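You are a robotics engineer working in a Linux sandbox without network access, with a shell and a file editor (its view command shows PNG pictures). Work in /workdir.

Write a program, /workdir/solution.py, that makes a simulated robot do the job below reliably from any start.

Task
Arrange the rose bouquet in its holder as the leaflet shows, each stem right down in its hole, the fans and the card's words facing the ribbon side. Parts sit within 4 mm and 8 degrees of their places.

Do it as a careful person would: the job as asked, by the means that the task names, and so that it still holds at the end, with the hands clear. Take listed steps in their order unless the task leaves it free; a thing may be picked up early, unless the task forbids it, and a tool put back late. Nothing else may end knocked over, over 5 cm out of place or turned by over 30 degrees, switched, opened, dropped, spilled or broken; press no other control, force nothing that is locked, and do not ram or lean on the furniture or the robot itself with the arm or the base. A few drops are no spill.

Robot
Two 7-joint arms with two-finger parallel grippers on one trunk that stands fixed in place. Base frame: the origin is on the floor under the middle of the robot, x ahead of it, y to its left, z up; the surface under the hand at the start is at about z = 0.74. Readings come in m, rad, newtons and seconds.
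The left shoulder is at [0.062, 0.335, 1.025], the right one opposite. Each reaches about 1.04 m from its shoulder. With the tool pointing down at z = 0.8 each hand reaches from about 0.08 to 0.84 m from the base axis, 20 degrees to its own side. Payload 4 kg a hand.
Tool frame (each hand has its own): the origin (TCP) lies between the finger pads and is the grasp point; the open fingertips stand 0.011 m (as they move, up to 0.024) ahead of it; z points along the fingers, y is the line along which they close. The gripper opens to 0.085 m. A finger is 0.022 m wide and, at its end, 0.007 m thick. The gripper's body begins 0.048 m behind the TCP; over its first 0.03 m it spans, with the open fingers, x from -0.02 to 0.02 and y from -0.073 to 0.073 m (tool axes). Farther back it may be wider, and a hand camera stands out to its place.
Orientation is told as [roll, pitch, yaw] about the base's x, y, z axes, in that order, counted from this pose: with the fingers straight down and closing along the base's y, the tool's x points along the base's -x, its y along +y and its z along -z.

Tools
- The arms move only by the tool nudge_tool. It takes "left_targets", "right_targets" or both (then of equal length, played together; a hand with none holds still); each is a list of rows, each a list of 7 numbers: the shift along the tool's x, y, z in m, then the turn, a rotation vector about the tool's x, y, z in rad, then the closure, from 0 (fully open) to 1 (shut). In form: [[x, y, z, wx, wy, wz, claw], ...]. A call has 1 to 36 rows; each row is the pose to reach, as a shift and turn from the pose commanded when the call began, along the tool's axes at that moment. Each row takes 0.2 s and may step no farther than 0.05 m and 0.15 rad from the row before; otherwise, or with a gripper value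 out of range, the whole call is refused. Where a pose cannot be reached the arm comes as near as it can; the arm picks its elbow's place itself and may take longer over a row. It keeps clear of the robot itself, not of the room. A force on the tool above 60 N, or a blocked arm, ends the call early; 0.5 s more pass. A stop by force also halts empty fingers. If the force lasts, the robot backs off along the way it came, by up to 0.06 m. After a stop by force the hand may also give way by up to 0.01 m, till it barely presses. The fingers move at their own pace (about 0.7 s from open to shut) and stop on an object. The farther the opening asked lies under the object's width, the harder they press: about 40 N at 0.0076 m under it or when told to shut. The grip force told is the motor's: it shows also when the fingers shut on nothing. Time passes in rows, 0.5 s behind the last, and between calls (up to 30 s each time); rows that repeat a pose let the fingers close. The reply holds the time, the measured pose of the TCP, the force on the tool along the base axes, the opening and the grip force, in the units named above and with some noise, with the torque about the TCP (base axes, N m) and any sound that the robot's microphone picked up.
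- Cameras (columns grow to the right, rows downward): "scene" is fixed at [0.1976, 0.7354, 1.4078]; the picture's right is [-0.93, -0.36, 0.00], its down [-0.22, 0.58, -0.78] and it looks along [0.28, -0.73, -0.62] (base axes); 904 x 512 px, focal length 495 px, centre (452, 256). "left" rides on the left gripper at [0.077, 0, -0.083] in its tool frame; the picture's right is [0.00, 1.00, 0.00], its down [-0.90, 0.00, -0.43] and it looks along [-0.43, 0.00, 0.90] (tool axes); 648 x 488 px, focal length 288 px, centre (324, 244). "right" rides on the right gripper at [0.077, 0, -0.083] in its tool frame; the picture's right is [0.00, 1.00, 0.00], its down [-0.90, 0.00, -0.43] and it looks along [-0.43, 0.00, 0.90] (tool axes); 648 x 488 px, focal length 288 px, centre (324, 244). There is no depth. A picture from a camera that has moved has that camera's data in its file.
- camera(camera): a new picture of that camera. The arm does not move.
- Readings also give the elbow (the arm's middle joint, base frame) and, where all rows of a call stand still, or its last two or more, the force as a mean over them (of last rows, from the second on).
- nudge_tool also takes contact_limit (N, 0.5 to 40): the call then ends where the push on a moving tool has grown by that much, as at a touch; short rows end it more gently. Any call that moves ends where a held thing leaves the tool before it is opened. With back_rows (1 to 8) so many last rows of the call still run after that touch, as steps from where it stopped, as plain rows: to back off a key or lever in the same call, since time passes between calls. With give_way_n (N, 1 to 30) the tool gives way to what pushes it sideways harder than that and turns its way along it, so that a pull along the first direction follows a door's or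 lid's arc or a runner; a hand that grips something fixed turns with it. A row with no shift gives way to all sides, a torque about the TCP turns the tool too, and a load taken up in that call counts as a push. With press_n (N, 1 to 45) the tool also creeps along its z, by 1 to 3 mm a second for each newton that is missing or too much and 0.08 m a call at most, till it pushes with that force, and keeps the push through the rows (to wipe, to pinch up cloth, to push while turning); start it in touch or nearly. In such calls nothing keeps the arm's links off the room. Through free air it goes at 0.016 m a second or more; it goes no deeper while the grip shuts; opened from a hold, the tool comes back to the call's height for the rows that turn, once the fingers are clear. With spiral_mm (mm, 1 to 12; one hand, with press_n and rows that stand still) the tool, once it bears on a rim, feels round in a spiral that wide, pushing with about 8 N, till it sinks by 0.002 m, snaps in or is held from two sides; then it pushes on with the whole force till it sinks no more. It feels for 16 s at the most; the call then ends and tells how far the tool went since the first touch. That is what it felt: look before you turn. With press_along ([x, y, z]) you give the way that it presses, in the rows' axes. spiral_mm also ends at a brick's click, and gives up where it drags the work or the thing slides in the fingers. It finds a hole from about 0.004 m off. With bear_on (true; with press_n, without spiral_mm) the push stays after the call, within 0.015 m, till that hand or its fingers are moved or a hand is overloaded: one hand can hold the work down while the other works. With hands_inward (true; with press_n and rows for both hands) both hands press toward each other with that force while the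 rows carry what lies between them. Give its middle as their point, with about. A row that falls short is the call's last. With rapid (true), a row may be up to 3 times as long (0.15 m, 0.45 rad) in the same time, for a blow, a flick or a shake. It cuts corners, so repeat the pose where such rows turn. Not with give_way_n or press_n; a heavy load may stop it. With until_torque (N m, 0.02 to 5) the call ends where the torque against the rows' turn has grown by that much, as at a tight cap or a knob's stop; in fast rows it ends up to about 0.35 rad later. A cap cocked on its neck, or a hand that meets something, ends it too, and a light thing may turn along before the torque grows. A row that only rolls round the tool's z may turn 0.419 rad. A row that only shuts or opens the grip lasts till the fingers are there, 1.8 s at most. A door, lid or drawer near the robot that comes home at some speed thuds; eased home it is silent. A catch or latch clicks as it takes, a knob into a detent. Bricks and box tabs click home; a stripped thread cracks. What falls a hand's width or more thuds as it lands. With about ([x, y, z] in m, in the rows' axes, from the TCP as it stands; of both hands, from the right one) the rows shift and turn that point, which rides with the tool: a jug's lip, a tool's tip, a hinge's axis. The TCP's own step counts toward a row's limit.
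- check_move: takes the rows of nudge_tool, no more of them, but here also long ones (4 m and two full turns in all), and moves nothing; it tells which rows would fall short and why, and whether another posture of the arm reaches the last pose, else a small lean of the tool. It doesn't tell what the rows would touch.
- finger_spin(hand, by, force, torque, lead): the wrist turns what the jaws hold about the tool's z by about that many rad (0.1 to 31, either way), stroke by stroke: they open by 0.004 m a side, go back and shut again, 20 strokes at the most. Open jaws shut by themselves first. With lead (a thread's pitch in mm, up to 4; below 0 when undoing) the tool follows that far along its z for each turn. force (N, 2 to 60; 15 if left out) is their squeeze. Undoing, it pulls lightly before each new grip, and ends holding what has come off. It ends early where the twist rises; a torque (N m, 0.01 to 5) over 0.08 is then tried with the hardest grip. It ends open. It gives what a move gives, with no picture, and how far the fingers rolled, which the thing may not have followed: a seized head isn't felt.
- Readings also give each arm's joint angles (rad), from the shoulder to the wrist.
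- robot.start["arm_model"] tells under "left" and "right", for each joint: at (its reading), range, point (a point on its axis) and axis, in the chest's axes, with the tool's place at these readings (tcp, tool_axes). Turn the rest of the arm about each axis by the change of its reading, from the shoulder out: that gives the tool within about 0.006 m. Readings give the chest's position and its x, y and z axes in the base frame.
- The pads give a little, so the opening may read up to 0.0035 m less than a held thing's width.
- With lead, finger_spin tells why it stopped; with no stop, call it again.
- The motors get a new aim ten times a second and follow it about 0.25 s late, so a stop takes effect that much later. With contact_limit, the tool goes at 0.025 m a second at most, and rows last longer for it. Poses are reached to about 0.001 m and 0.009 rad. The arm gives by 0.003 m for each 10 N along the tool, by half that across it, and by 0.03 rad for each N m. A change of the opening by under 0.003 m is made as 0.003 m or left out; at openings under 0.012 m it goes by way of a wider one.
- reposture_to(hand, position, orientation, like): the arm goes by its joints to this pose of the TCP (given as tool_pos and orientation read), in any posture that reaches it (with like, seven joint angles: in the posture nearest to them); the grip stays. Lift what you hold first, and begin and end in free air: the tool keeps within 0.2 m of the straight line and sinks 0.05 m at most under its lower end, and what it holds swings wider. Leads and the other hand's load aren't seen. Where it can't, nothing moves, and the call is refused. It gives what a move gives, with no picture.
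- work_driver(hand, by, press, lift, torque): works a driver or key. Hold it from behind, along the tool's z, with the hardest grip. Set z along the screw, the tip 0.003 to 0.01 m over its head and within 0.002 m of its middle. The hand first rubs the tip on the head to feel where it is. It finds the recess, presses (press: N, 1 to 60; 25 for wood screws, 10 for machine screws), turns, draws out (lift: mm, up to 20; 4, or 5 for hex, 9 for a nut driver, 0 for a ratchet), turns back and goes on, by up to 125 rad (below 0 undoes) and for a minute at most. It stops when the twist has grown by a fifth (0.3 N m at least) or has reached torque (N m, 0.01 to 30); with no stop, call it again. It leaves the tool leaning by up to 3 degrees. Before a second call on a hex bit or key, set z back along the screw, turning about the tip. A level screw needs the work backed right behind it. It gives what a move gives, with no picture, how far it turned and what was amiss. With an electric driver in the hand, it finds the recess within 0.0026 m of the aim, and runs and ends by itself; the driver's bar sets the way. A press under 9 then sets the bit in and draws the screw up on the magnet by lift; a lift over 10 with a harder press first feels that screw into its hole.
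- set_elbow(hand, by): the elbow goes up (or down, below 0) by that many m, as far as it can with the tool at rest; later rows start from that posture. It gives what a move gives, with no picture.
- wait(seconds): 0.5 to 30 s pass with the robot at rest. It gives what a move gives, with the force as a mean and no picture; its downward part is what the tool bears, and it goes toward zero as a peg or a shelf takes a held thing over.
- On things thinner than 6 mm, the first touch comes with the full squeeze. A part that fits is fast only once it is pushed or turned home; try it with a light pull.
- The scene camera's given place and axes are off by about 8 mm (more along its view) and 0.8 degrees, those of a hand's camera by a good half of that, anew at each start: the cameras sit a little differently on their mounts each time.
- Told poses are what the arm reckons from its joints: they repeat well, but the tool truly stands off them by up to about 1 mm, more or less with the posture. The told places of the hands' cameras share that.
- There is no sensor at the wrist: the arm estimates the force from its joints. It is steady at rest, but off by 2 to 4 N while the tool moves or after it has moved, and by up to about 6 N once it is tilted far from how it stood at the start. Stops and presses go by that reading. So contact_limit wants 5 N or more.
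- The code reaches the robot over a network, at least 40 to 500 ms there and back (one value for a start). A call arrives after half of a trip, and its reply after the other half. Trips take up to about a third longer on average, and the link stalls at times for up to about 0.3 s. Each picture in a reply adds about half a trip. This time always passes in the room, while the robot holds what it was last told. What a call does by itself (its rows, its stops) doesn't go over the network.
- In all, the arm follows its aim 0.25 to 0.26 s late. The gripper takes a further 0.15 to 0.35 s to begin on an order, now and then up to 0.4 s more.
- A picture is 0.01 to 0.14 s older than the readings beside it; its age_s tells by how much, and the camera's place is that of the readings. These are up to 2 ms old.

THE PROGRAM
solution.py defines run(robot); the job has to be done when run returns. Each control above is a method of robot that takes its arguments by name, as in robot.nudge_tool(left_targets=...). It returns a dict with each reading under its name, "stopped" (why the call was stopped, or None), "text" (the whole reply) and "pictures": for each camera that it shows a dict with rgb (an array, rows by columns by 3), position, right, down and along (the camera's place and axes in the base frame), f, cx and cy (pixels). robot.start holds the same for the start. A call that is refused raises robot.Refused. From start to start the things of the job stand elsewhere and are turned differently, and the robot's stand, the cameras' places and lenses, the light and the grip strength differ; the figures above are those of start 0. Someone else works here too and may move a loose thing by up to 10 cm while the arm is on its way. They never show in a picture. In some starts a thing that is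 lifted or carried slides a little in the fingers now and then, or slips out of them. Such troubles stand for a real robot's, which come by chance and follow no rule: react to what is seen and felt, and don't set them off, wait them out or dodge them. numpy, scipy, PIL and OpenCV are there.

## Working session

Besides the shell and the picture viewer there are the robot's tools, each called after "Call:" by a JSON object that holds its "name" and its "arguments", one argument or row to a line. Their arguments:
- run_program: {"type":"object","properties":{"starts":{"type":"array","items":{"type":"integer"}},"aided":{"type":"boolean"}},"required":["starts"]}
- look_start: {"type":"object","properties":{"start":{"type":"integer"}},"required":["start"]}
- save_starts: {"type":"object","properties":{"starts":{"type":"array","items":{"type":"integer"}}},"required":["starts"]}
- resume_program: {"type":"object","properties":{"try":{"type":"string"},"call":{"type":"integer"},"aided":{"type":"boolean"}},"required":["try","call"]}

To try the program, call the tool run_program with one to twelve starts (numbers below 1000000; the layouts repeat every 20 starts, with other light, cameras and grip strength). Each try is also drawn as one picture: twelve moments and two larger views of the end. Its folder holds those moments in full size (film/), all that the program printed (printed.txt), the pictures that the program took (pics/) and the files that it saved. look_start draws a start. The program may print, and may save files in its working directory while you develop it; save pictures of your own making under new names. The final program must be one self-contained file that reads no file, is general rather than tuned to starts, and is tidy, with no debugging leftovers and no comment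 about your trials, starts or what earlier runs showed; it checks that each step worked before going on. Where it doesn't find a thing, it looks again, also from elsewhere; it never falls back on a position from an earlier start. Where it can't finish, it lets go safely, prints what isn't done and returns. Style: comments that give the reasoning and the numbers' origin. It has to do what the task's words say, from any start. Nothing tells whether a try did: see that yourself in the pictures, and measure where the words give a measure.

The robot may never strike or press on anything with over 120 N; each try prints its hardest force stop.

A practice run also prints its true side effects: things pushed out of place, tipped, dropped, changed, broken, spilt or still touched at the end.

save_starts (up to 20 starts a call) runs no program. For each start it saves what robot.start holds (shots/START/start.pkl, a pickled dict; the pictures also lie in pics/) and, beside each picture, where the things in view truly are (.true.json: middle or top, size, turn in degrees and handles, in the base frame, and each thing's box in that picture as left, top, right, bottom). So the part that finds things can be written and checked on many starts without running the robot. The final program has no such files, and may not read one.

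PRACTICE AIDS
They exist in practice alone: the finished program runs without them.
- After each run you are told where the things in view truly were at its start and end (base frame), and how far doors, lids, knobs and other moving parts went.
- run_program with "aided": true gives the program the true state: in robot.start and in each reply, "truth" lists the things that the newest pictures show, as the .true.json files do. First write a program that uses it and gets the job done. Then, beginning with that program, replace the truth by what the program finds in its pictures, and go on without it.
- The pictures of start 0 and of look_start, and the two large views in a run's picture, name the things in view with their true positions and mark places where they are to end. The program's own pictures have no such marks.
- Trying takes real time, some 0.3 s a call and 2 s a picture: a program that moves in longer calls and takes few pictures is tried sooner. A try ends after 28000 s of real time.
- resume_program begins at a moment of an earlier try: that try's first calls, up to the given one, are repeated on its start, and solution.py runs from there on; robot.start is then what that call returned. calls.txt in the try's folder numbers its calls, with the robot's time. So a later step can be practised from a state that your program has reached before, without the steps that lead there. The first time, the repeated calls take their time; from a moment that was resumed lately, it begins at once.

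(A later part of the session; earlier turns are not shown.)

```bash
cd /workdir; sed -n 1,280p src/e_survey.py
```

```text
# ----------------------------------------------------------------------------------------------
# Finding the things in a set of pictures
# ----------------------------------------------------------------------------------------------

WOOD_TINT = np.array([0.18, -0.28])      # the table's log(red / green) and log(blue / green) in white light
NEUTRAL = 128                            # evidence is kept in bytes, from 0 (against) to 255 (for)
STEM_AXES = np.array([frame(way) for way in sphere(1500)])      # 5 degrees apart


def ramp(values, zero, one):
    return np.clip((values - zero) / (one - zero), 0, 1)


def tints(view):
    """log(red / green), log(blue / green) and the brightness: the first two don't change in a shadow."""
    light = cv2.GaussianBlur(view.rgb.astype(np.float32), (0, 0), 0.7) + 4
    red, green, blue = cv2.split(np.log(light))
    return red - green - view.arm.cast[0], blue - green - view.arm.cast[1], light.max(2)


def balance(arm, views):
    """Finds the camera's colour cast from the table, which fills most of each picture."""
    arm.cast, found = np.zeros(2, np.float32), []
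    for view in views:
        red, blue, bright = (part[:280] for part in tints(view))
        wood = (red > 0.05) & (red < 0.45) & (blue < -0.13) & (blue > -0.7) & (bright > 100) & (bright < 245)
        if wood.sum() > 5000:
            found.append([np.median(red[wood]), np.median(blue[wood])])
    if found:
        arm.cast = (np.median(found, 0) - WOOD_TINT).astype(np.float32)


def cover(view, solids, margin):
    """The pixels that the solids cover, and a margin round them."""
    mask, to_camera = np.zeros(view.rgb.shape[:2], np.uint8), inverse(view.place)
    for solid in solids:
        points = solid.skin(max(solid.half.min() * 0.7, solid.half.max() / 6) if solid.is_round else 0.06)
        points = points[carry(to_camera, points)[:, 2] > 0.02]
        if len(points) > 2:
            cv2.fillConvexPoly(mask, cv2.convexHull(np.round(view.project(points)).astype(np.int32)), 1)
    return cv2.dilate(mask, np.ones((2 * margin + 1,) * 2, np.uint8)) > 0


def crimson_share(red, blue, bright):
    return ramp(red, 0.3, 0.5) * ramp(blue, -0.4, -0.25) * ramp(bright, 14, 30)


def colour_evidence(view):
    """For each colour a map of what each pixel says about a thing of that colour being in line with it.

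    Bare wood speaks against it. Another colour does so only weakly, since that may be a thing in front,
    and green hardly at all, since every rose is partly behind its own leaves.
    """
    red, blue, bright = tints(view)
    lit = ramp(bright, 14, 30)
    pale = ramp(np.abs(red - 0.03), 0.13, 0.08) * ramp(blue, -0.19, -0.11) * ramp(bright, 30, 50)
    green = ramp(red, 0.06, -0.16) * ramp(blue, -0.1, -0.2) * lit
    shares = {
        "green": green,
        "sage": green * ramp(blue, -0.52, -0.36),
        "red": ramp(red, 0.8, 1.4) * lit,
        "crimson": crimson_share(red, blue, bright),
        "pink": ramp(blue - 0.15 * red, -0.12, 0) * ramp(red, 0.06, 0.16) * ramp(red, 1.1, 0.8) * ramp(bright, 35, 55),
        "white": pale,
        "gold": ramp(blue + red, -0.22, -0.5) * ramp(red, -0.08, 0.02) * lit,
    }
    wood = ramp(red, 0, 0.1) * ramp(red, 0.55, 0.4) * ramp(blue, -0.1, -0.17) * ramp(bright, 25, 45)
    against = np.maximum(wood, 0.3 - 0.22 * green)
    maps = {colour: share - (1 - share) * against for colour, share in shares.items()}
    maps["wood"] = 2 * ramp(blue - red, -0.26, -0.36) * wood - np.maximum(wood, ramp(blue - red, -0.36, -0.26))
    pine = np.log(bright) - 2 * blue             # the rails are lighter and yellower than their board
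    maps["pine"] = wood * np.clip(3 * (pine - cv2.blur(pine * wood, (45, 45)) / (cv2.blur(wood, (45, 45)) + 1e-3)), -1, 1)
    hidden = cover(view, view.robot_parts, 7)
    return {colour: (NEUTRAL + 127 * layer * ~hidden).astype(np.uint8) for colour, layer in maps.items()}


def change_evidence(views, contrast):
    """For pictures from a camera that stood still: maps of what is in one of them and not in most others.
    What is crimson is kept apart, since the narrow end of a fan's leaf would pass for its stick."""
    logs = np.log(np.array([cv2.GaussianBlur(view.rgb, (0, 0), 0.6) for view in views], np.float32) + 12)
    changes = logs - np.median(logs, 0)
    changes -= np.median(changes[:, ::8, ::8], (1, 2), keepdims=True)      # the exposure may differ
    leaves = [crimson_share(*tints(view)) for view in views]
    return [{"change": (255 * ramp(change / contrast, 0.22, 1) * (1 - leaf)).astype(np.uint8), "crimson": (255 * leaf).astype(np.uint8)}
            for change, leaf in zip(length(changes), leaves)]


class Survey:
    """Pictures of one state of the table. A thing is where its marks meet their colours in all of them."""

    def __init__(self, views, maps=None, firm=()):
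        self.views = views
        self.firm = list(firm)      # the solids that a flower may lie on, and can't lie in
        self.maps = maps or [colour_evidence(view) for view in views]
        self.blurred = {}
        self.random = np.random.default_rng(0)

    def of(self, thing, solids):
        """The part of the survey that has a free sight of the thing past these solids."""
        chosen = [n for n, view in enumerate(self.views) if view.sees(thing.middle, solids)]
        return Survey([self.views[n] for n in chosen], [self.maps[n] for n in chosen], self.firm)

    def draft(self):
        """A copy, in which things can be explained away for the time being."""
        return Survey(self.views, [{colour: layer.copy() for colour, layer in maps.items()} for maps in self.maps], self.firm)

    def confine(self, table):
        """Leaves only what is seen against the table: walls and floor are as pale as a white rose."""
        top = Solid.box((0.004, TABLE_DEPTH - 0.01), (0.01, TABLE_WIDTH - 0.01), (0, 0.001)).at(table.place)
        self.blurred = {}
        for view, maps in zip(self.views, self.maps):
            beyond = ~cover(view, [top], 0)
            for layer in maps.values():
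                layer[beyond] = NEUTRAL

    def explain(self, solids, colours, margin=2, hides_wood=False):
        """Takes what a known thing shows out of the evidence, so that nothing else is built on it."""
        self.blurred = {}
        for view, maps in zip(self.views, self.maps):
            mask = np.flatnonzero(cover(view, solids, margin))
            for colour, layer in maps.items():
                part = layer.ravel()[mask]
                known = NEUTRAL if colour in colours else np.maximum(part, NEUTRAL)
                layer.ravel()[mask] = known if hides_wood else np.where(part < 50, part, known)

    def explain_leaflet(self, leaflet):
        self.explain([picture.at(leaflet.place) for picture in LEAFLET_PRINT], LEAFLET.colours, 2, True)
        self.explain(leaflet.solids(), {"white"}, 3, True)

    def sample(self, colour, blur, points):
        """The evidence of each view at the points (two leading axes), from -1 to 1. In a coarse search,
        with much blur, votes against count little: they would drown thin things."""
        lowest = 100 if blur >= 2 and colour not in ("wood", "pine") else 0
        points, votes = points.astype(np.float32), np.full((len(self.views),) + points.shape[:2], NEUTRAL, np.uint8)
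        probes = points.reshape(-1, 3)[::points.size // 300 + 1]
        for number, view in enumerate(self.views):
            if view.shows(probes).any():
                key = number, colour, blur
                if key not in self.blurred:
                    self.blurred[key] = cv2.GaussianBlur(np.maximum(self.maps[number][colour], lowest), (0, 0), blur)
                votes[number] = cv2.remap(self.blurred[key], view.project(points), None, cv2.INTER_LINEAR, borderValue=NEUTRAL)
        return (votes.astype(np.float32) - NEUTRAL) / 127

    def votes(self, mark, blur, places):
        """What each view says of each point of a mark, at each pose. A flat mark seen edge on tells nothing."""
        votes = self.sample(mark.colour, blur, carry(places, mark.points))
        if mark.flat:
            sights = unit(np.array([view.eye for view in self.views])[:, None] - carry(places, mark.points.mean(0)))
            votes *= ramp(np.abs((sights * places[:, :3, 1]).sum(-1, keepdims=True)), 0.08, 0.35)
        return votes

    def rate(self, marks, blur, places):
        """How well each pose suits a thing with these marks: the sum of the views' votes."""
        return np.concatenate([sum(mark.weight * self.votes(mark, blur, part).mean(2).sum(0) for mark in marks)
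                               for part in np.array_split(places, len(places) // 1500 + 1)]) / sum(abs(mark.weight) for mark in marks)

    def agreement(self, marks, place):
        """How far the pixels that say anything about the thing are for it, from -1 to 1."""
        votes = [mark.weight * self.votes(mark, 0.3, place[None]) for mark in marks]
        said = sum(np.abs(vote).mean((1, 2)).sum() + 0.3 * abs(mark.weight) for mark, vote in zip(marks, votes))
        return float(sum(vote.mean((1, 2)).sum() for vote in votes) / said)

    def verdict(self, kind, marks, place):
        """The score of a thing. That of a part on a stem is told by its top, for which the stem can vouch
        if the top is half hidden."""
        if not kind.bare:
            return self.agreement(marks, place)
        top = self.agreement(marks[:1], place)
        stem = ramp(self.agreement(marks[1:], place), 0.6, 0.85) if marks[1:] else 0
        return max(top, min(2 * top + 0.4 * stem, self.agreement(marks[:2], place)))

    def refine(self, kind, place, shift, twist, marks=None, about=None):
        """Climbs from a pose to the best one near by. `shift` and `twist` are the first steps along
        and about the base's axes; a zero keeps that freedom fixed."""
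        marks, about = marks or kind.marks, kind.middle if about is None else about
        spread = np.diag(np.r_[np.ones(3) * shift, np.ones(3) * twist])
        ground = [solid for solid in self.firm if kind.bare and solid.distance(carry(place, kind.middle)) < 0.04]
        for blur in [2.5] * 4 + [1] * 7:
            steps = self.random.normal(size=(100, 6)) @ spread
            steps[0] = 0
            pivot = carry(place, about)
            places = pose(pivot + steps[:, :3], turn(steps[:, 3:])) @ shifted(place, -pivot)
            sunk = -clearance(carry(places, marks[0].points[::2]), ground, 0)
            best = steps[np.argsort(self.rate(marks, blur, places) - 300 * sunk)[-12:]]
            step = best.mean(0)
            place = pose(pivot + step[:3], turn(step[3:])) @ shifted(place, -pivot)
            sizes, ways = np.linalg.eigh(0.35 * spread.T @ spread + 0.65 * best.T @ best / len(best))
            spread = (ways * np.sqrt(np.maximum(sizes, 0))).T
        return Thing(kind, place, self.verdict(kind, marks, place))

    def best_of(self, fits, marks=None):
        fits = [fit for fit in fits if fit]
        if not fits:
            return None
        ratings = self.rate(marks or fits[0].kind.marks, 1, np.array([fit.place for fit in fits]))
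        # What is seen often gathers many votes even if it only half fits, so the score counts too.
        return fits[np.argmax([max(rating, 0.01) * fit.score * abs(fit.score) for rating, fit in zip(ratings, fits)])]

    def peaks(self, colour, heights, blur, apart, count):
        """The points within the arms' reach where most pictures agree on a colour."""
        points = lattice(np.arange(0.2, 0.88, 0.007), np.arange(-0.8, 0.72, 0.007), heights)
        strength = np.concatenate([self.sample(colour, blur, part[None]).sum(0)[0]
                                   for part in np.array_split(points, len(points) // 20000 + 1)])
        points, strength, found = points[strength > 0], strength[strength > 0], []
        while len(points) and len(found) < count:
            found.append(points[np.argmax(strength)])
            keep = length(points - found[-1]) > apart
            points, strength = points[keep], strength[keep]
        return np.reshape(found, (-1, 3))

    def find_level(self, kind, spots, yaws, blur, tries=4):
        """The best fit of a thing that stands level, from a search over these spots and turns."""
        if not len(spots):
            return None
        places = pose(spots[:, None], turn(np.outer(yaws, Z))).reshape(-1, 4, 4)
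        coarse = [replace(mark, points=mark.points[::len(mark.points) // 20 + 1]) for mark in kind.marks]
        ratings, fits = self.rate(coarse, blur, places), []
        for _ in range(tries):
            best = places[np.argmax(ratings)]
            fits.append(self.refine(kind, best, [0.006, 0.006, 0], [0, 0, 0.05]))
            ratings[(length(places[:, :3, 3] - best[:3, 3]) < 0.03) & (places[:, :3, 0] @ best[:3, 0] > 0.9)] = -np.inf
        return self.best_of(fits)

    def stood(self, thing, holes):
        """The thing fitted anew with its tip in the hole under it, or None if it can't be standing in one."""
        gaps = length((holes + thing.kind.middle - thing.middle) * [1, 1, thing.kind in ROSES])
        if gaps.min() > 0.022:
            return None
        kind, place = thing.kind, pose(holes[np.argmin(gaps)], frame(Z, thing.place[:3, 0]))
        # Against green foam a stem tells nothing, and no hole has more than 8 degrees of play.
        fit = self.refine(kind, place, 0, [0.03, 0.03, 0.05], kind.marks[:1] if kind in ROSES else None, 0 * Z)
        place = fit.place if fit.axis[2] > np.cos(8 * DEG) else place
        return Thing(kind, place, self.verdict(kind, kind.marks, place), standing=True)

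    def oddness(self, kind, places, heads):
        """What speaks against each pose of a flower, in votes: a stem that runs through a firm thing or
        through one of these heads, and less, one whose lower half rests on nothing."""
        stems = carry(places, np.outer(np.linspace(0, kind.size - 0.035, 9), Z))
        through = sum(length(stems - head).min(1) < 0.014 for head in heads)
        return (10 * ramp(clearance(stems, self.firm, 0), -0.004, -0.010) + 5 * through
                + len(self.views) / 12 * ramp(clearance(stems[:, :6], self.firm, 0.03), 0.012, 0.028))

    def pointing(self, thing, marks, heads, known=()):
        """A flower whose middle is known, fitted in the likeliest of its directions, or a known one. Next
        to a thin stem the first search is coarse, so several of its results are followed up."""
        kind, starts = thing.kind, list(known)
        places = pose(thing.middle - STEM_AXES @ kind.middle, STEM_AXES)
        ratings = self.rate(marks, 2, places) - self.oddness(kind, places, heads)
        for _ in range(4):
            starts.append(places[np.argmax(ratings)])
            ratings[STEM_AXES[:, :, 2] @ starts[-1][:3, 2] > np.cos(11 * DEG)] = -np.inf
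        fits = [self.refine(kind, place, 0.002, 0.04) for place in starts]
        places = np.array([fit.place for fit in fits])
        merits = self.rate(kind.marks, 0.7, places) - self.oddness(kind, places, heads)
        return fits[np.argmax(merits)], merits.max()

    def slide(self, thing):
        """The best pose along the thing's own axis, with either end first."""
        flips = [thing.place, thing.place @ pose(thing.kind.size * Z, turn(np.pi * X))]
        places = np.vstack([flip @ pose(np.outer(np.arange(-0.09, 0.09, 0.003), Z)) for flip in flips])
        return places[np.argmax(self.rate(thing.kind.marks, 1.5, places))]

    def refit(self, thing, heads=()):
        """A part that is known roughly, fitted anew."""
        kind = thing.kind
        if thing.standing:
            return self.stood(replace(thing, place=pose(thing.place[:3, 3], frame(Z, thing.place[:3, 0]))), thing.place[None, :3, 3])
        fit = self.refine(kind, thing.place, 0.003, 0.04)
        if kind in ROSES:
            return self.pointing(fit, kind.marks[1:3], heads, [thing.place])[0]
        return self.best_of([fit, self.refine(kind, self.slide(fit), 0.002, 0.02)]) if kind is EUCALYPTUS else fit

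    # ---- the single things; each finder returns its best guess, and the score tells how good it is

    def find_table(self):
        spots = lattice(np.arange(0.1, 0.42, 0.01), np.arange(-1, -0.55, 0.01), TABLE)
        return self.find_level(TABLE_TOP, spots, np.arange(-6, 7, 2) * DEG, 4)
```

```bash
cd /workdir; sed -n 281,540p src/e_survey.py
```

```text
    def find_leaflet(self):
        spots = lattice(np.arange(0.45, 0.9, 0.012), np.arange(-0.3, 0.3, 0.03), TABLE)
        return self.find_level(LEAFLET, spots, np.arange(-40, 41, 4) * DEG, 4)

    def find_rack(self):
        spots = lattice(np.arange(0.3, 0.7, 0.009), np.arange(-0.52, -0.05, 0.02), TABLE)
        rack = self.find_level(RACK, spots, np.arange(-24, 25, 4) * DEG, 3)
        return replace(rack, place=self.by_empty_holes(rack.place))

    def by_empty_holes(self, rack):
        """The rack's pose, shifted so that its holes meet the dark dots on the level of its rails."""
        spots = np.vstack([view.on_level(dark_dots(view), BOARD + RACK_DEPTH) for view in self.views])
        offsets = ((carry(inverse(rack), spots)[:, None] - RACK_HOLES) * [1, 1, 0]).reshape(-1, 3)
        offsets = offsets[(np.abs(offsets) < [0.006, 0.02, 1]).all(1)]
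        alike = max(length(offsets[:, None] - offsets) < 0.002, key=sum, default=[])
        return rack @ pose(offsets[alike].mean(0)) if sum(alike) >= 3 else rack

    def find_holder(self):
        spots = self.peaks("crimson", TABLE + 0.02, 22, 0.03, 10)
        spots = (spots[:, None] * [1, 1, 0] + lattice([-0.01, 0.01], [-0.01, 0.01], TABLE)).reshape(-1, 3)
        return self.find_level(HOLDER, spots, np.arange(0, 360, 6) * DEG, 4)

    def find_card(self, holes):
        """The card, standing in one of these holes. It may lean by the play in its hole."""
        leans = [0 * Z] + [0.045 * heading(azimuth) for azimuth in np.arange(6) * np.pi / 3]
        axes = (turn(leans)[:, None] @ turn(np.outer(np.arange(-180, 0, 10) * DEG, Z))).reshape(-1, 3, 3)
        places = pose(holes[:, None], axes)
        ratings = np.array([self.rate(CARD.marks, 2, row) for row in places])
        return self.best_of([replace(self.refine(CARD, places[n, np.argmax(ratings[n])], 0, [0.02, 0.02, 0.08], about=0 * Z), standing=True)
                             for n in np.argsort(ratings.max(1))[-4:]])

    def find_fan(self):
        """A fan that stands. Both its sides look alike; the one toward the robot is taken as its front."""
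        spots = self.peaks("crimson", BOARD + 0.16, 3, 0.009, 300)
        found = self.find_level(FAN, spots - 0.16 * Z, np.arange(-180, 0, 10) * DEG, 2.5, 16)
        return found and replace(self.refine(FAN, found.place, [0.002, 0.002, 0], 0.03), standing=True)

    def find_fallen(self, kind):
        """The card or a fan, lying on the table or across other things: its sheet is as level as its stick allows."""
        spots = self.peaks(kind.marks[0].colour, np.arange(0.743, 0.86, 0.009), 3, 0.015, 14)
        axes = np.array([frame(way, np.cross(Z, way)) for way in sphere(700) if abs(way[2]) < 0.8])
        coarse, fits = [replace(mark, points=mark.points[::2]) for mark in kind.marks], []
        for spot in spots:
            places = pose(spot - axes @ kind.middle, axes)
            ratings = self.rate(coarse, 3, places) - 20 * (places[:, 2, 3] < TABLE - 0.012)
            fits.append(self.refine(kind, places[np.argmax(ratings)], 0.008, 0.08))
        found = self.best_of(fits)
        return found and self.refine(kind, self.refine(kind, found.place, 0.004, 0.06).place, 0.001, 0.02)

    def find_heads(self, kind, count, holes):
        """Rose heads of a colour. Each one is taken out of the evidence before the next is sought."""
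        colour = kind.marks[0].colour
        ball = [Mark(colour, 1, sphere(40) * 0.0165 + kind.middle), Mark(colour, 0.3, sphere(8) * 0.007 + kind.middle)]
        heads = []
        for _ in range(count):
            places = pose(self.peaks(colour, np.arange(0.758, 0.92, 0.009), 5, 0.014, 10) - kind.middle)
            best = places[np.argsort(self.rate(ball, 2, places))[-3:]] if len(places) else []
            head = self.best_of([self.refine(kind, place, 0.004, 0, ball) for place in best], ball)
            if not head or head.score < 0.1:
                break
            heads.append(self.stood(head, holes) or head)
            # Where the light is strong, a pink head looks white.
            self.explain([Solid.rod(0.0195, 0.078, 0.110).at(head.place)], {colour, "white"}, 0)
        return heads

    def find_stems(self, heads, middles):
        """Gives each head its stem. The clearest comes first, so that it can be explained before the next."""
        def guess(head):
            return self.pointing(head, head.kind.marks[1:3], middles[length(middles - head.middle) > 0.001])

        for head in sorted(heads, key=lambda head: -guess(head)[1]):
            yield guess(head)[0]

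    def find_sprig(self, holes, heads):
        fits = []
        for spot in self.peaks("sage", np.arange(0.755, 0.95, 0.009), 3, 0.025, 5):
            fit = self.refit(self.pointing(Thing(EUCALYPTUS, pose(spot - EUCALYPTUS.middle)), EUCALYPTUS.marks, heads)[0])
            fits.append(self.stood(fit, holes) if abs(fit.axis[2]) > 0.95 else fit)       # it can be upright only in a hole
        fits = [fit for fit in fits if fit and fit.score > 0]
        return max(fits, default=None, key=lambda fit: self.rate(EUCALYPTUS.marks, 1, fit.place[None]) * fit.score
                   - (not fit.standing) * self.oddness(EUCALYPTUS, fit.place[None], heads))

    def find_upright_strip(self, kind, holes):
        """A strip by the row of holes in its top."""
        own, best, found = np.array(STRIP_HOLES[kind]), 1.5, None
        for (a, b), (first, second) in itertools.product(itertools.combinations(holes, 2), itertools.combinations(own, 2)):
            if abs(second - first - length(b - a)) < 0.002:
                gaps = length((a + np.outer(own - first, unit(b - a)))[:, None] - holes)
                met = gaps.min(1) < 0.004
                along, middle = np.polyfit(own[met], holes[gaps.argmin(1)[met]], 1)
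                place = pose(middle, frame(Z - along * along[2], along))
                # A part of a longer row has holes where this strip would have none.
                on_it = (np.abs(carry(inverse(place), holes)) < [0.115, 0.005, 0.005]).all(1).sum()
                score = self.agreement(kind.marks, place)
                merit = 2 * met.sum() - on_it + 6 * (score - 0.8)
                if merit > best and middle[2] - kind.size > TABLE - 0.005:
                    best, found = merit, Thing(kind, place, score)
        return found

    def find_toppled_strip(self, kind, known):
        """A strip by its outline: near a known pose or level on any face if that fits, or else leaning on something."""
        centre, half = kind.solids[0].place[:3, 3], kind.solids[0].half
        spots = self.peaks("green", np.arange(0.762, 0.86, 0.012), 7, 0.012, 30)
        if not len(spots):
            return None
        fits, yaws = [], spun(np.arange(0, 180, 8) * DEG)
        coarse = [replace(mark, points=mark.points[::4]) for mark in kind.marks]
        for up, height in zip(np.eye(3), half):
            places = pose(np.array([[*spot[:2], ground + height] for spot in spots for ground in (TABLE, BOARD)]))
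            places = (places[:, None] @ yaws @ pose(axes=frame(up).T) @ pose(-centre)).reshape(-1, 4, 4)
            fits.append(self.refine(kind, places[np.argmax(self.rate(coarse, 3, places))], [0.008, 0.008, 0.002], [0, 0, 0.06], about=centre))
        leaning = (pose(spots[:4])[:, None] @ pose(axes=Rotation.random(800, 0).as_matrix()) @ pose(-centre)).reshape(-1, 4, 4)
        starts = [fit.place for fit in fits] + list(leaning[np.argsort(self.rate(coarse, 3, leaning))[-3:]])
        level = self.best_of(fits)
        free = [self.refine(kind, self.refine(kind, place, 0.008, 0.15, about=centre).place, 0.002, 0.04, about=centre) for place in starts]
        free = self.best_of([fit for fit in free if clearance(fit.solids()[0].skin(0.02)[None], self.firm)[0] > -0.006])
        kept = self.best_of([self.refine(kind, place, 0.001, 0.01, about=centre) for place in known])
        fit = max([(fit.score + odds, fit) for fit, odds in ((kept, 0.05), (level, 0), (free, -0.05)) if fit], key=lambda pair: pair[0])[1]
        # Its top is the face that shows holes; if none does, it is the lowest one.
        rolls = np.arange(0, 2 * np.pi, np.pi / 2 if half[1] == half[2] else np.pi)
        places = fit.place @ pose(centre, turn(np.outer(rolls, X))) @ pose(-centre)
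        votes = -1.5 * places[:, 2, 2]
        for view in self.views:
            holes, dots = view.project(carry(places, np.outer(STRIP_HOLES[kind], X))), dark_dots(view)
            facing = np.einsum("ni,ni->n", unit(view.eye - places[:, :3, 3]), places[:, :3, 2]) > 0.1
            votes += facing * (length(holes[:, :, None] - dots).min(2, initial=99) < 6).sum(1)
        return replace(fit, place=places[np.argmax(votes)])

    def words_in_front(self, card):
        """Above zero if the card's words are on the side that this pose takes for its front, below
        zero if they are on the other. They vary the brightness by a tenth and more; its back is blank."""
        points, vote = carry(card, lattice(np.linspace(-0.018, 0.018, 24), 0, np.linspace(0.129, 0.151, 14))), 0
        for view in self.views:
            facing = unit(points.mean(0) - view.eye) @ card[:3, 1]
            if abs(facing) > 0.25 and view.sees(points.mean(0), []):
                grey = cv2.remap(view.rgb[..., 1], view.project(points[None].astype(np.float32)), None, cv2.INTER_LINEAR)
                vote += facing * np.clip(grey.std() / (grey.mean() + 1) - 0.05, -0.04, 0.04)
        return vote

    def find_held(self, kind, hold, grip):
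        """The pose of a held part from its bare stem, in maps of change. It can only have pivoted in the grip."""
        seen = min(kind.bare - 0.006, 0.08)
        marks = [Mark("change", 1, sleeve(0, 0.005, seen, 6)), Mark("change", -0.6, sleeve(0.006, 0.002, seen - 0.005, 6)),
                 Mark("change", 0.2, sleeve(0, 0.001, 0.006, 1)), Mark("change", -0.2, sleeve(0, -0.006, -0.001, 1))]
        if kind is FAN:
            marks += [Mark("crimson", 0.5, sleeve(0, 0.044, 0.054, 2)), Mark("crimson", -0.5, sleeve(0, 0.032, 0.042, 2))]
        pivot = (grip.place[2, 3] + grip.place[2, 2] * 0.01) * Z
        twists = turn(lattice(np.arange(-12, 13, 1.5), np.arange(-45, 46, 1.5), 0) * DEG)
        places = pose(carry(hold, pivot), twists) @ shifted(hold, -carry(hold, pivot))
        best = places[np.argmax(self.rate(marks[:2], 2, places))]
        slides = best @ pose(np.outer(np.arange(-0.02, 0.02, 0.002), Z))
        best = slides[np.argmax(self.rate(marks, 1, slides))]
        for shift, twist in ((0.0015, 0.03), (0.0005, 0.01)):
            best = self.refine(kind, best, shift, twist, marks, seen / 2 * Z).place
        # Every picture must show the stem end at the same point.
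        before, beyond = (self.sample("change", 0.7, carry(best[None], sleeve(0, *span, 1))).mean((1, 2)) > 0
                          for span in ((0.003, 0.009), (-0.009, -0.003)))
        # The stem tells nothing of the turn about itself; the pads set that.
        place = pose(best[:3, 3], frame(best[:3, 2], hold[:3, 0]))
        return Thing(kind, place, self.agreement(marks[:1], place) * (before.sum() >= len(self.views) - 1 and not beyond.any()))

    def holes(self):
        """The places of the dark dots on green that three or more pictures agree on."""
        rays = []
        for view, maps in zip(self.views, self.maps):
            dots = dark_dots(view)
            round_about = cv2.blur(maps["green"], (13, 13))[dots[:, 1].astype(int), dots[:, 0].astype(int)]
            rays.append(view.rays(dots[round_about > 200]))
        eyes, guesses = np.array([view.eye for view in self.views]), [np.zeros((0, 3))]
        for i, k in itertools.combinations(range(len(eyes)), 2):
            a, b = np.repeat(rays[i], len(rays[k]), 0), np.tile(rays[k], (len(rays[i]), 1))
            normal = np.cross(a, b)
            reach = (np.cross(eyes[k] - eyes[i], b) * normal).sum(1) / np.maximum(length(normal), 0.01) ** 2
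            points = eyes[i] + a * reach[:, None]
            meet = (np.abs(unit(normal) @ (eyes[k] - eyes[i])) < 0.003) & (length(normal) > 0.2)
            guesses.append(points[meet & (points[:, 2] > TABLE) & (points[:, 2] < 0.9)])
        guesses, found = np.vstack(guesses), []
        while len(guesses):
            misses = [np.c_[length(np.cross((guesses - eye)[:, None], ways)), np.ones(len(guesses))]
                      for eye, ways in zip(eyes, rays)]
            support = np.maximum(1 - (np.array([miss.min(1) for miss in misses]) / 0.004) ** 2, 0)
            best = np.argmax(support.sum(0))
            if support[:, best].sum() < 2.3:
                break
            seen = [(n, np.argmin(misses[n][best])) for n in np.flatnonzero(support[:, best])]
            found.append(meeting_point([eyes[n] for n, _ in seen], [rays[n][m] for n, m in seen]))
            for n, m in seen:
                rays[n] = np.delete(rays[n], m, 0)
            guesses = guesses[support.sum(0) >= 2.3]
        return np.reshape(found, (-1, 3))


def held_strip_pitch(view, hold):
    """How far a held strip has pivoted, from the way the two edges of its top run together. None if
    they don't run along the pads: an edge can get lost against another strip."""
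    light = np.log(cv2.GaussianBlur(view.rgb, (0, 0), 1).astype(np.float32) + 12)
    ends = view.project(carry(hold, np.outer([-0.092, 0.092], X)))
    rows, edges = np.linspace(*np.clip(ends[:, 1], 0, 420), 130).astype(int), []
    for side in (-1, 1):
        columns = int(view.middle[0]) + side * np.arange(12, 150)
        steps = length(np.gradient(light[rows][:, columns], axis=1))
        first = np.argmax(steps > 0.07, 1)[:, None]
        weights = steps ** 2 * (np.abs(np.arange(len(columns)) - first - 1) <= 3) + 1e-9
        edge = weights @ columns / weights.sum(1)
        misses = np.abs(np.polyval(siegelslopes(edge, rows), rows) - edge)
        on_line = misses <= max(1, np.median(misses))
        ends = np.polyval(np.polyfit(rows[on_line], edge[on_line], 1), rows[[0, -1]])
        edges.append(view.rays(np.column_stack([ends, rows[[0, -1]]])))
    axis = unit(np.cross(np.cross(*edges[0]), np.cross(*edges[1])))
    if abs(axis[1]) > 0.01:
        return None
    return np.arctan(np.cross(hold[:3, 0], axis)[1] / (hold[:3, 0] @ axis))


def find_held_strip(view, kind, hold):
    """The pose of a held strip from its holes and edges, in a picture of the holding hand that is
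    placed in the tool's frame. The strip can only have slid and pivoted between the pads."""
    holes, dots, pitch = np.outer(STRIP_HOLES[kind], X), dark_dots(view, 25), held_strip_pitch(view, hold)
    likely, spread = ([0, 0, 0], [0.01, 0.01, 0.15]) if pitch is None else ([0, 0, pitch], [0.01, 0.01, 0.03])

    def misses(moves):
        """Each hole's distance from the nearest dot in pixels, and how unlikely the move is."""
        places = pose(moves[..., :1] * X + moves[..., 1:2] * Z, turn(moves[..., 2:] * Y)) @ hold
        gaps = length(view.project(carry(places, holes))[..., None, :] - dots).min(-1, initial=8)
        return np.concatenate([gaps, (moves - likely) / spread], -1), places

    moves = lattice(np.arange(-0.02, 0.0201, 0.001), np.arange(-0.016, 0.0121, 0.001), np.arange(-30, 31, 2) * DEG)
    best = moves[np.argmin(length(misses(moves)[0]))]
    gaps, place = misses(least_squares(lambda move: misses(move)[0], best, x_scale=[0.001, 0.001, 0.02]).x)
    return Thing(kind, place, float((gaps[:len(holes)] < 5).sum() >= 2))


def meeting_point(eyes, rays):
    """The point nearest to all these sight lines."""
    across = np.eye(3) - np.einsum("ni,nj->nij", rays, rays)
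    return np.linalg.lstsq(across.sum(0), np.einsum("nij,nj->i", across, eyes), rcond=None)[0]


def dark_dots(view, largest=15):
    """The centres of dark spots that are lighter on all sides and under so many pixels across: holes."""
    grey = view.rgb[..., 1].astype(np.float32) + 4
    core = cv2.GaussianBlur(grey, (0, 0), 1.2)
    ground = cv2.morphologyEx(cv2.GaussianBlur(grey, (0, 0), 0.8), cv2.MORPH_CLOSE,
                              cv2.getStructuringElement(cv2.MORPH_ELLIPSE, (largest, largest)))
    depth = 1 - core / ground
    labels, _ = ndimage.label(depth > 0.5 * np.maximum(cv2.dilate(depth, np.ones((9, 9))), 0.3))
    dots = []
    for number, (rows, columns) in enumerate(ndimage.find_objects(labels), 1):
        inside = min(rows.start, columns.start) > 3 and rows.stop < len(grey) - 3 and columns.stop < grey.shape[1] - 3
        high, wide = rows.stop - rows.start, columns.stop - columns.start
        if not inside or min(high, wide) < 2 or max(high, wide) > min(largest - 1, 2.5 * min(high, wide)):
            continue
        window = np.s_[rows.start - 2:rows.stop + 2, columns.start - 2:columns.stop + 2]
        peak = depth[window][labels[window] == number].max()
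        if peak > 0.25 and np.isin(labels[window], (0, number)).all():
            row, column = ndimage.center_of_mass(np.maximum(depth[window] - 0.3 * peak, 0))
            dots.append([columns.start - 2 + column, rows.start - 2 + row])
    return np.reshape(dots, (-1, 2))
```

```bash
cd /workdir; cat src/f_scene.py src/g_cell.py
```

```text
# ----------------------------------------------------------------------------------------------
# What is known to be where
# ----------------------------------------------------------------------------------------------

SHOULDERS = Solid.box((-0.3, 0.14), (-0.42, 0.42), (0.5, 1.1))
# Until the table has been seen, all of it is taken as occupied up to the height of the fans, and
# its far side up to that of the leaflet; beyond that come the walls.
UNSEEN = [Solid.box((0.15, 1.5), (-1.5, 1.5), (0.5, TABLE)), Solid.box((0.2, 1.1), (-0.7, 0.7), (TABLE, 0.97)),
          Solid.box((0.7, 1.1), (-0.7, 0.7), (TABLE, 1.02)), Solid.box((1.02, 1.5), (-1.5, 1.5), (0.5, 2.5)),
          Solid.box((-0.5, 1.5), (-1.5, -0.63), (0.5, 2.5))]


class Scene:
    def __init__(self):
        self.table = self.leaflet = self.rack = self.holder = None
        self.slots = arrangement()
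        self.loose = []        # the parts that are neither in their slots nor in a hand
        self.stands = []

    def parts(self):
        return self.loose + [slot.part for slot in self.slots if slot.part]

    def open_slots(self):
        return [slot for slot in self.slots if not slot.part]

    def open_holes(self):
        return [slot for slot in self.open_slots() if slot.depth and (not slot.foam or slot.foam.part)]

    def solids(self, *without):
        if not self.holder:
            return [SHOULDERS] + UNSEEN
        things = [self.table, self.leaflet, self.rack, self.holder] + self.parts()
        return [SHOULDERS] + self.stands + [solid for thing in things if thing not in without for solid in thing.solids()]

    def base(self, slot):
        return self.rack if slot.in_rack else self.holder

    def missing(self):
        """How many parts of each kind are neither in their slots nor surely known to lie somewhere."""
        return (collections.Counter(slot.kind for slot in self.open_slots())
                - collections.Counter(part.kind for part in self.loose if part.certain))

    def goal(self, slot):
        """The pose of the slot's part when it is right down."""
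        return self.base(slot).place @ pose(slot.mouth - slot.depth * Z)

    def heads(self, without=None):
        return [part.middle for part in self.loose if part.kind in ROSES and part.certain and part is not without]

    def find_furniture(self, views):
        """Finds the table, the leaflet, the rack and the holder, or follows them if they are known."""
        survey = Survey(views)
        table = self.table or survey.find_table()
        survey.confine(table)
        leaflet = survey.find_leaflet()
        if self.holder:
            self.leaflet = leaflet if leaflet.score > 0.3 else self.leaflet
            survey.explain_leaflet(self.leaflet)
            self.follow(survey, self.rack)
            self.follow(survey, self.holder)
            return
        survey.explain_leaflet(leaflet)
        rack, holder = survey.find_rack(), survey.find_holder()
        for kind, thing in zip((TABLE_TOP, LEAFLET, RACK, HOLDER), (table, leaflet, rack, holder)):
            if not thing or thing.score < 0.2:
                raise Setback(f"the {kind.name} is not to be seen")
        self.table, self.leaflet, self.rack, self.holder = table, leaflet, rack, holder

    def survey(self, views):
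        survey = Survey(views, firm=self.solids(*[part for part in self.parts() if part.kind not in STRIPS]))
        survey.confine(self.table)
        survey.explain_leaflet(self.leaflet)
        return survey

    # ---- the holder and the rack

    def put(self, base, place):
        """Takes note that the holder or the rack stands here, with all that stands in it."""
        floor = base.solids()[-1]
        for part in self.parts():
            if part.standing and floor.distance(np.r_[part.place[:2, 3], TABLE]) < 0.015:
                part.place = place @ inverse(base.place) @ part.place
        base.place = place

    def looks(self, base):
        """The holder is taken as one thing with the strips that are in it."""
        strips = [slot for slot in self.slots if slot.part and slot.kind in STRIPS and base is self.holder]
        edges = lattice(np.linspace(-0.1, 0.1, 9), [-0.019, 0.019], 0)
        return replace(base.kind, marks=base.kind.marks + [Mark("green", 0.5, slot.mouth + edges) for slot in strips])

    def follow(self, survey, base):
        """Looks whether the holder or the rack fits the pictures much better somewhere else, and returns whether it does."""
        looks, place = self.looks(base), base.place
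        steps, yaw = np.arange(-0.12, 0.125, 0.012), np.arctan2(place[1, 0], place[0, 0])
        here = survey.refine(looks, place, [0.002, 0.002, 0], [0, 0, 0.01])
        if here.score > 0.25 and length(here.middle - base.middle) < 0.005:
            return False
        found = survey.find_level(looks, place[:3, 3] + lattice(steps, steps, 0), yaw + np.arange(-42, 43, 6) * DEG, 4)
        corners = lattice([-0.1, 0.1], [-0.07, 0.07], 0)
        moved = found.score > max(0.25, survey.agreement(looks.marks, place) + 0.15) and \
            length(carry(found.place, corners) - carry(place, corners)).max() > 0.005
        if moved:
            self.put(base, found.place)
        return moved

    def parking(self, part):
        """The holes of the rack that have nothing near them, as slots for this part."""
        kind, others = part.kind, [solid for other in self.loose for solid in other.solids()]
        rooms = clearance(carry(self.rack.place, RACK_HOLES)[:, None] + np.outer([0.03, 0.06, 0.1], Z), others)
        return [Slot(0, f"{kind.name} in the rack", kind, hole + RACK_DEPTH * Z, RACK_DEPTH, in_rack=True) for hole in RACK_HOLES[rooms > 0.03]]

    def measure_holes(self, survey):
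        """Sets the holder by its sockets, and each open hole by its dark dot. Returns the slots that were seen."""
        self.put(self.holder, survey.refine(self.looks(self.holder), self.holder.place, [0.002, 0.002, 0], [0, 0, 0.01]).place)
        dots, found = [dark_dots(view) for view in survey.views], {}
        for slot in self.open_holes():
            mouth = carry(self.holder.place, slot.mouth)
            spots = [view.on_level(pixels, mouth[2]) for view, pixels in zip(survey.views, dots) if len(pixels)]
            spots = np.reshape([some[np.argmin(length(some - mouth))] for some in spots], (-1, 3))
            spots = spots[length(spots - mouth) < 0.006]
            if len(spots):
                agreeing = length(spots - np.median(spots, 0)) < 0.0015
                if agreeing.any():
                    found[slot] = spots[agreeing].mean(0)
        sockets = [spot for slot, spot in found.items() if slot.kind is FAN]
        if len(sockets) == 2:
            axes = frame(Z, sockets[1] - sockets[0])
            self.put(self.holder, pose(np.mean(sockets, 0) - axes @ SOCKETS.mean(0), axes))
        for slot, spot in found.items():
            slot.mouth = carry(inverse(self.holder.place), spot)
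        return list(found)

    def fills(self, part, slot):
        """Whether the part is in this slot, by the task's measures. A flower may lean by the play in its hole."""
        off = inverse(self.goal(slot)) @ part.place
        facing = (off @ spun(np.array(part.kind.turns)))[:, 0, 0].max()
        return (part.kind is slot.kind and (part.standing or not slot.depth) and length(off[:3, 3]) < 0.004
                and off[2, 2] > np.cos(12 * DEG) and (facing > np.cos(8 * DEG) or part.kind not in SHEETS + STRIPS))

    def check_slot(self, survey, slot, seen):
        """Whether the slot's part is to be seen in its place, or None if it is hidden."""
        part = slot.part
        if part.kind in STRIPS:
            holes = [other for other in self.slots if other.foam is slot]
            return any(hole.part for hole in holes) or sum(hole in seen for hole in holes) >= 2
        own = survey.of(part, self.solids(part))
        if not own.views:
            return None
        fit = own.refit(part)
        if fit.score < 0.1 or part.kind is CARD and own.words_in_front(fit.place) < -0.01:
            return False
        part.place = fit.place
        return True

    # ---- the loose parts

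    def still_there(self, part, view):
        """Whether a picture from close by shows anything but bare wood where the part is thought to be.
        Its colour can't be asked for: the hand's shadow may turn it black."""
        return Survey([view]).rate(part.kind.marks[:1], 1, part.place[None])[0] > -0.45

    def take_stock(self, survey, wanted):
        """Fits the wanted ones of the loose parts anew, and seeks all that are missing or in doubt.
        Each part that is settled is taken out of the evidence for the next."""
        holes = survey.holes() if any(slot.kind in STRIPS for slot in self.open_slots()) else None
        survey.explain(self.holder.solids()[:-1 if self.slots[2].part else None], HOLDER.colours)
        for part in self.parts():
            if part.certain and part not in wanted:
                survey.explain(part.solids(), part.kind.colours, 1)
        for part in sorted(wanted, key=lambda part: (not part.standing, part.kind in ROSES, -part.score)):
            own = survey.of(part, self.solids(part))
            if len(own.views) > 1 and part.kind in STRIPS:
                part.score = 0
            elif len(own.views) > 1:
                fit = own.refit(part, self.heads(part))
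                part.place, part.score = fit.place if fit.certain else part.place, fit.score
            if part.certain:
                survey.explain(part.solids(), part.kind.colours, 0)
        if self.missing():
            self.seek(survey, self.missing(), holes)
        for part in self.loose:
            if part.kind is CARD and survey.words_in_front(part.place) < 0:
                part.place = part.place @ spun(np.pi)
        for slot in self.open_slots():
            slot.part = next((part for part in self.loose if part.certain and self.fills(part, slot)), None)
            self.loose = [part for part in self.loose if part is not slot.part]

    def seek(self, survey, missing, foam_holes):
        """The large things come first, since they could pass for the small ones and not the other way round."""
        holes = np.vstack([carry(self.rack.place, RACK_HOLES)] + [self.goal(slot)[:3, 3] for slot in self.open_holes()])

        def take(part, faint=False):
            """Lists a find in place of the nearest doubted part of its kind. A faint one is listed as in doubt."""
            own = part and survey.of(part, [])
            if not part or len(own.views) < 2:
                return False
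            part.score = own.verdict(part.kind, part.kind.marks, part.place)
            old = min((old for old in self.loose if old.kind is part.kind and not old.certain),
                      key=lambda old: length(old.middle - part.middle), default=None)
            if part.certain or faint and not old and part.score > part.kind.sure / 2:
                part.laid = old.laid if old else 0
                self.loose = [other for other in self.loose if other is not old] + [part]
                missing[part.kind] -= 1
                survey.explain(part.solids(), part.kind.colours, 2 if part.standing or part.kind in SHEETS else 0)
                survey.firm += part.solids() if part.kind in STRIPS else []
                if part.kind is FAN and part.standing:
                    self.stands.append(FAN_STAND.at(part.place))
            return part.certain

        for kind in STRIPS[::-1]:
            if missing[kind] > 0:
                known = [solid for part in self.parts() if part.kind in STRIPS and part.certain for solid in part.solids()]
                take(survey.find_upright_strip(kind, foam_holes[clearance(foam_holes[:, None], known) > 0.006]))
        for kind in STRIPS[::-1]:
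            if missing[kind] > 0:
                take(survey.find_toppled_strip(kind, [part.place for part in self.loose if part.kind is kind]))
        for kind in [FAN] * missing[FAN] + [CARD] * missing[CARD]:
            upright = survey.find_fan() if kind is FAN else survey.find_card(holes)
            # One that lies is sought only when the roses are known, some of which could pass for it.
            plain = upright and upright.score > 0.75 or any(missing[other] > 0 for other in ROSES)
            take(upright if plain else survey.best_of([upright, survey.find_fallen(kind)]))
        draft = survey.draft()
        heads = [head for kind in ROSES if missing[kind] > 0 for head in draft.find_heads(kind, missing[kind], holes)]
        middles = np.reshape(self.heads() + [head.middle for head in heads], (-1, 3))
        for rose in heads:
            if rose.standing:
                take(rose)
        for rose in survey.find_stems([head for head in heads if not head.standing], middles):
            take(rose, faint=True)
        for _ in range(missing[EUCALYPTUS]):
            take(survey.find_sprig(holes, middles))


# ----------------------------------------------------------------------------------------------
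# Moving about and looking
# ----------------------------------------------------------------------------------------------

# A target is put 11 degrees beside the tool's z: in the middle of what the fingers leave free.
SIGHT = np.array([-np.sin(11 * DEG), 0, np.cos(11 * DEG)])


class Cell:
    """Both arms, and how they get about among the things on the table."""

    def __init__(self, robot):
        self.robot, self.scene = robot, Scene()
        readings = dict(robot.start)
        self.left, self.right = Arm(robot, "left", readings), Arm(robot, "right", readings)

    def other(self, arm):
        return self.right if arm is self.left else self.left

    def resting_posture(self, arm):
        """Drawn back and swung to the arm's own side, high over the table."""
        swing = np.sign(arm.shoulder[1] * arm.joint_axes[0, 2]) * 0.35
        return np.r_[swing, HIGH_POSTURE, np.clip(arm.angles[6], -2, 2)]

    def unfold(self):
        """Brings both arms from whatever posture they start in to the elbow-up one."""
        for arm in (self.right, self.left):
            arm.glide(shifted(arm.tool, Z * max(0, 1.12 - arm.tool[2, 3])))
            arm.reposture(self.resting_posture(arm))

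    def reach(self, arm, goal, make_way=True):
        """Takes the arm to a posture, if there is a way; the other arm makes way if it has to."""
        other = self.other(arm)
        way = None
        if arm.room(goal[None], other.solids())[0] > 0.03 or not make_way:
            way = arm.route(goal, self.scene.solids() + other.solids())
        if way is None and make_way and self.rest(other):
            way = arm.route(goal, self.scene.solids() + other.solids())
        if way is not None:
            arm.follow(way)
        return way is not None

    def travel(self, arm, goal, make_way=True):
        if not self.reach(arm, goal, make_way):
            arm.glide(shifted(arm.tool, Z * np.clip(1.1 - arm.tool[2, 3], 0, 0.04)), 0.005, contact_limit=TOUCH)
            raise Setback(f"no clear way for the {arm.side} arm")

    def rest(self, arm):
        posture = self.resting_posture(arm)
        return np.abs(posture - arm.angles).max() < 0.3 or self.reach(arm, posture, make_way=False)

    def begin(self, arm, visit):
        """Takes the arm to where a visit begins. Visits are planned with the other arm out of the way."""
        self.rest(self.other(arm))
        self.travel(arm, visit.posture)

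    def snap(self, arm):
        picture = self.robot.camera(camera=arm.side)["pictures"][arm.side]
        own = [solid.at(arm.tool) for solid in finger_solids(arm.width) + HAND_SOLIDS[:1]]
        own += arm.load.solids(arm.tool @ arm.hold) if arm.load else []
        return View(picture, arm, own + self.other(arm).solids())

    def viewpoint(self, arm, target, azimuth, slope, distance, solids):
        """A posture that looks at the target from about this side, slope and distance, or None.

        The picture is best upright, with the fingers beyond the target; where the arm can't do
        that, it is rolled, and then the viewpoint is shifted.
        """
        shifts = itertools.product((0, 0.2, -0.2, 0.4), (1, 0.85, 1.2, 1.4), (0, 0.3, -0.3), np.arange(-3, 5) * np.pi / 4)
        costs, tools = [], []
        for steeper, farther, aside, roll in shifts:
            outward = heading(azimuth + aside, min(slope + steeper, 1.55))
            axes = frame(-outward, -Z) @ turn(roll * Z) @ frame(SIGHT, X).T
            tools.append(pose(target + outward * distance * farther - axes @ CAMERA_PLACE, axes))
            costs.append(4 * abs(steeper) + 3 * abs(farther - 1) + 2 * abs(aside) + 0.35 * abs(roll))
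        for batch in np.array_split(np.argsort(costs), 12):
            postures, reached = arm.solve(np.array(tools)[batch])
            if reached.any():
                postures, cost = postures[reached], np.array(costs)[batch][reached]
                cost += 0.15 * np.abs(postures - arm.angles).max(1) + 100 * (arm.room(postures, solids) < 0.025)
                if cost.min() < 100:
                    return postures[np.argmin(cost)]
        return None

    def round_about(self, arm, target, slope, distance, count):
        """Sights from all sides of the target, turned so that the least is in their way."""
        solids = [solid for solid in self.scene.solids() if solid.distance(target) > 0.01]
        facing = np.arctan2(*(arm.shoulder - target)[1::-1])
        rings = [facing + (share + np.arange(count)) * 2 * np.pi / count for share in (0, 0.5, 0.25, 0.75)]
        azimuths = min(rings, key=lambda ring: sum(any(solid.hides(target + distance * heading(azimuth, slope), target)
                                                       for solid in solids) for azimuth in ring))
        return [(target, azimuth, slope, distance) for azimuth in azimuths]

    def look(self, arm, sights):
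        """Pictures from these (target, azimuth, slope, distance), in the order that winds the wrist least."""
        postures = [self.viewpoint(arm, *sight, self.scene.solids()) for sight in sights]
        postures = sorted((p for p in postures if p is not None), key=lambda p: p[6])
        if postures and abs(postures[-1][6] - arm.angles[6]) < abs(postures[0][6] - arm.angles[6]):
            postures.reverse()
        views = [self.snap(arm) for posture in postures if self.reach(arm, posture)]
        if len(views) < 2:
            raise Setback(f"the {arm.side} camera can't get a look")
        return views


def overview(middle, phase=0.0):
    """Sights that cover half the table. The slanting ones tell heights; the steep ones see between
    the things, and they aim apart, without which the camera's mount could not be told from them."""
    ring = [(middle, phase + n * np.pi / 3, 57 * DEG, 0.42) for n in range(6)]
    offsets = [[0.08, 0.13, 0], [-0.08, -0.13, 0], [0.1, -0.1, 0], [-0.1, 0.1, 0]]
    return ring + [(middle + offset, phase + azimuth * DEG, 80 * DEG, 0.38) for offset, azimuth in zip(offsets, (90, 270, 180, 0))]
```

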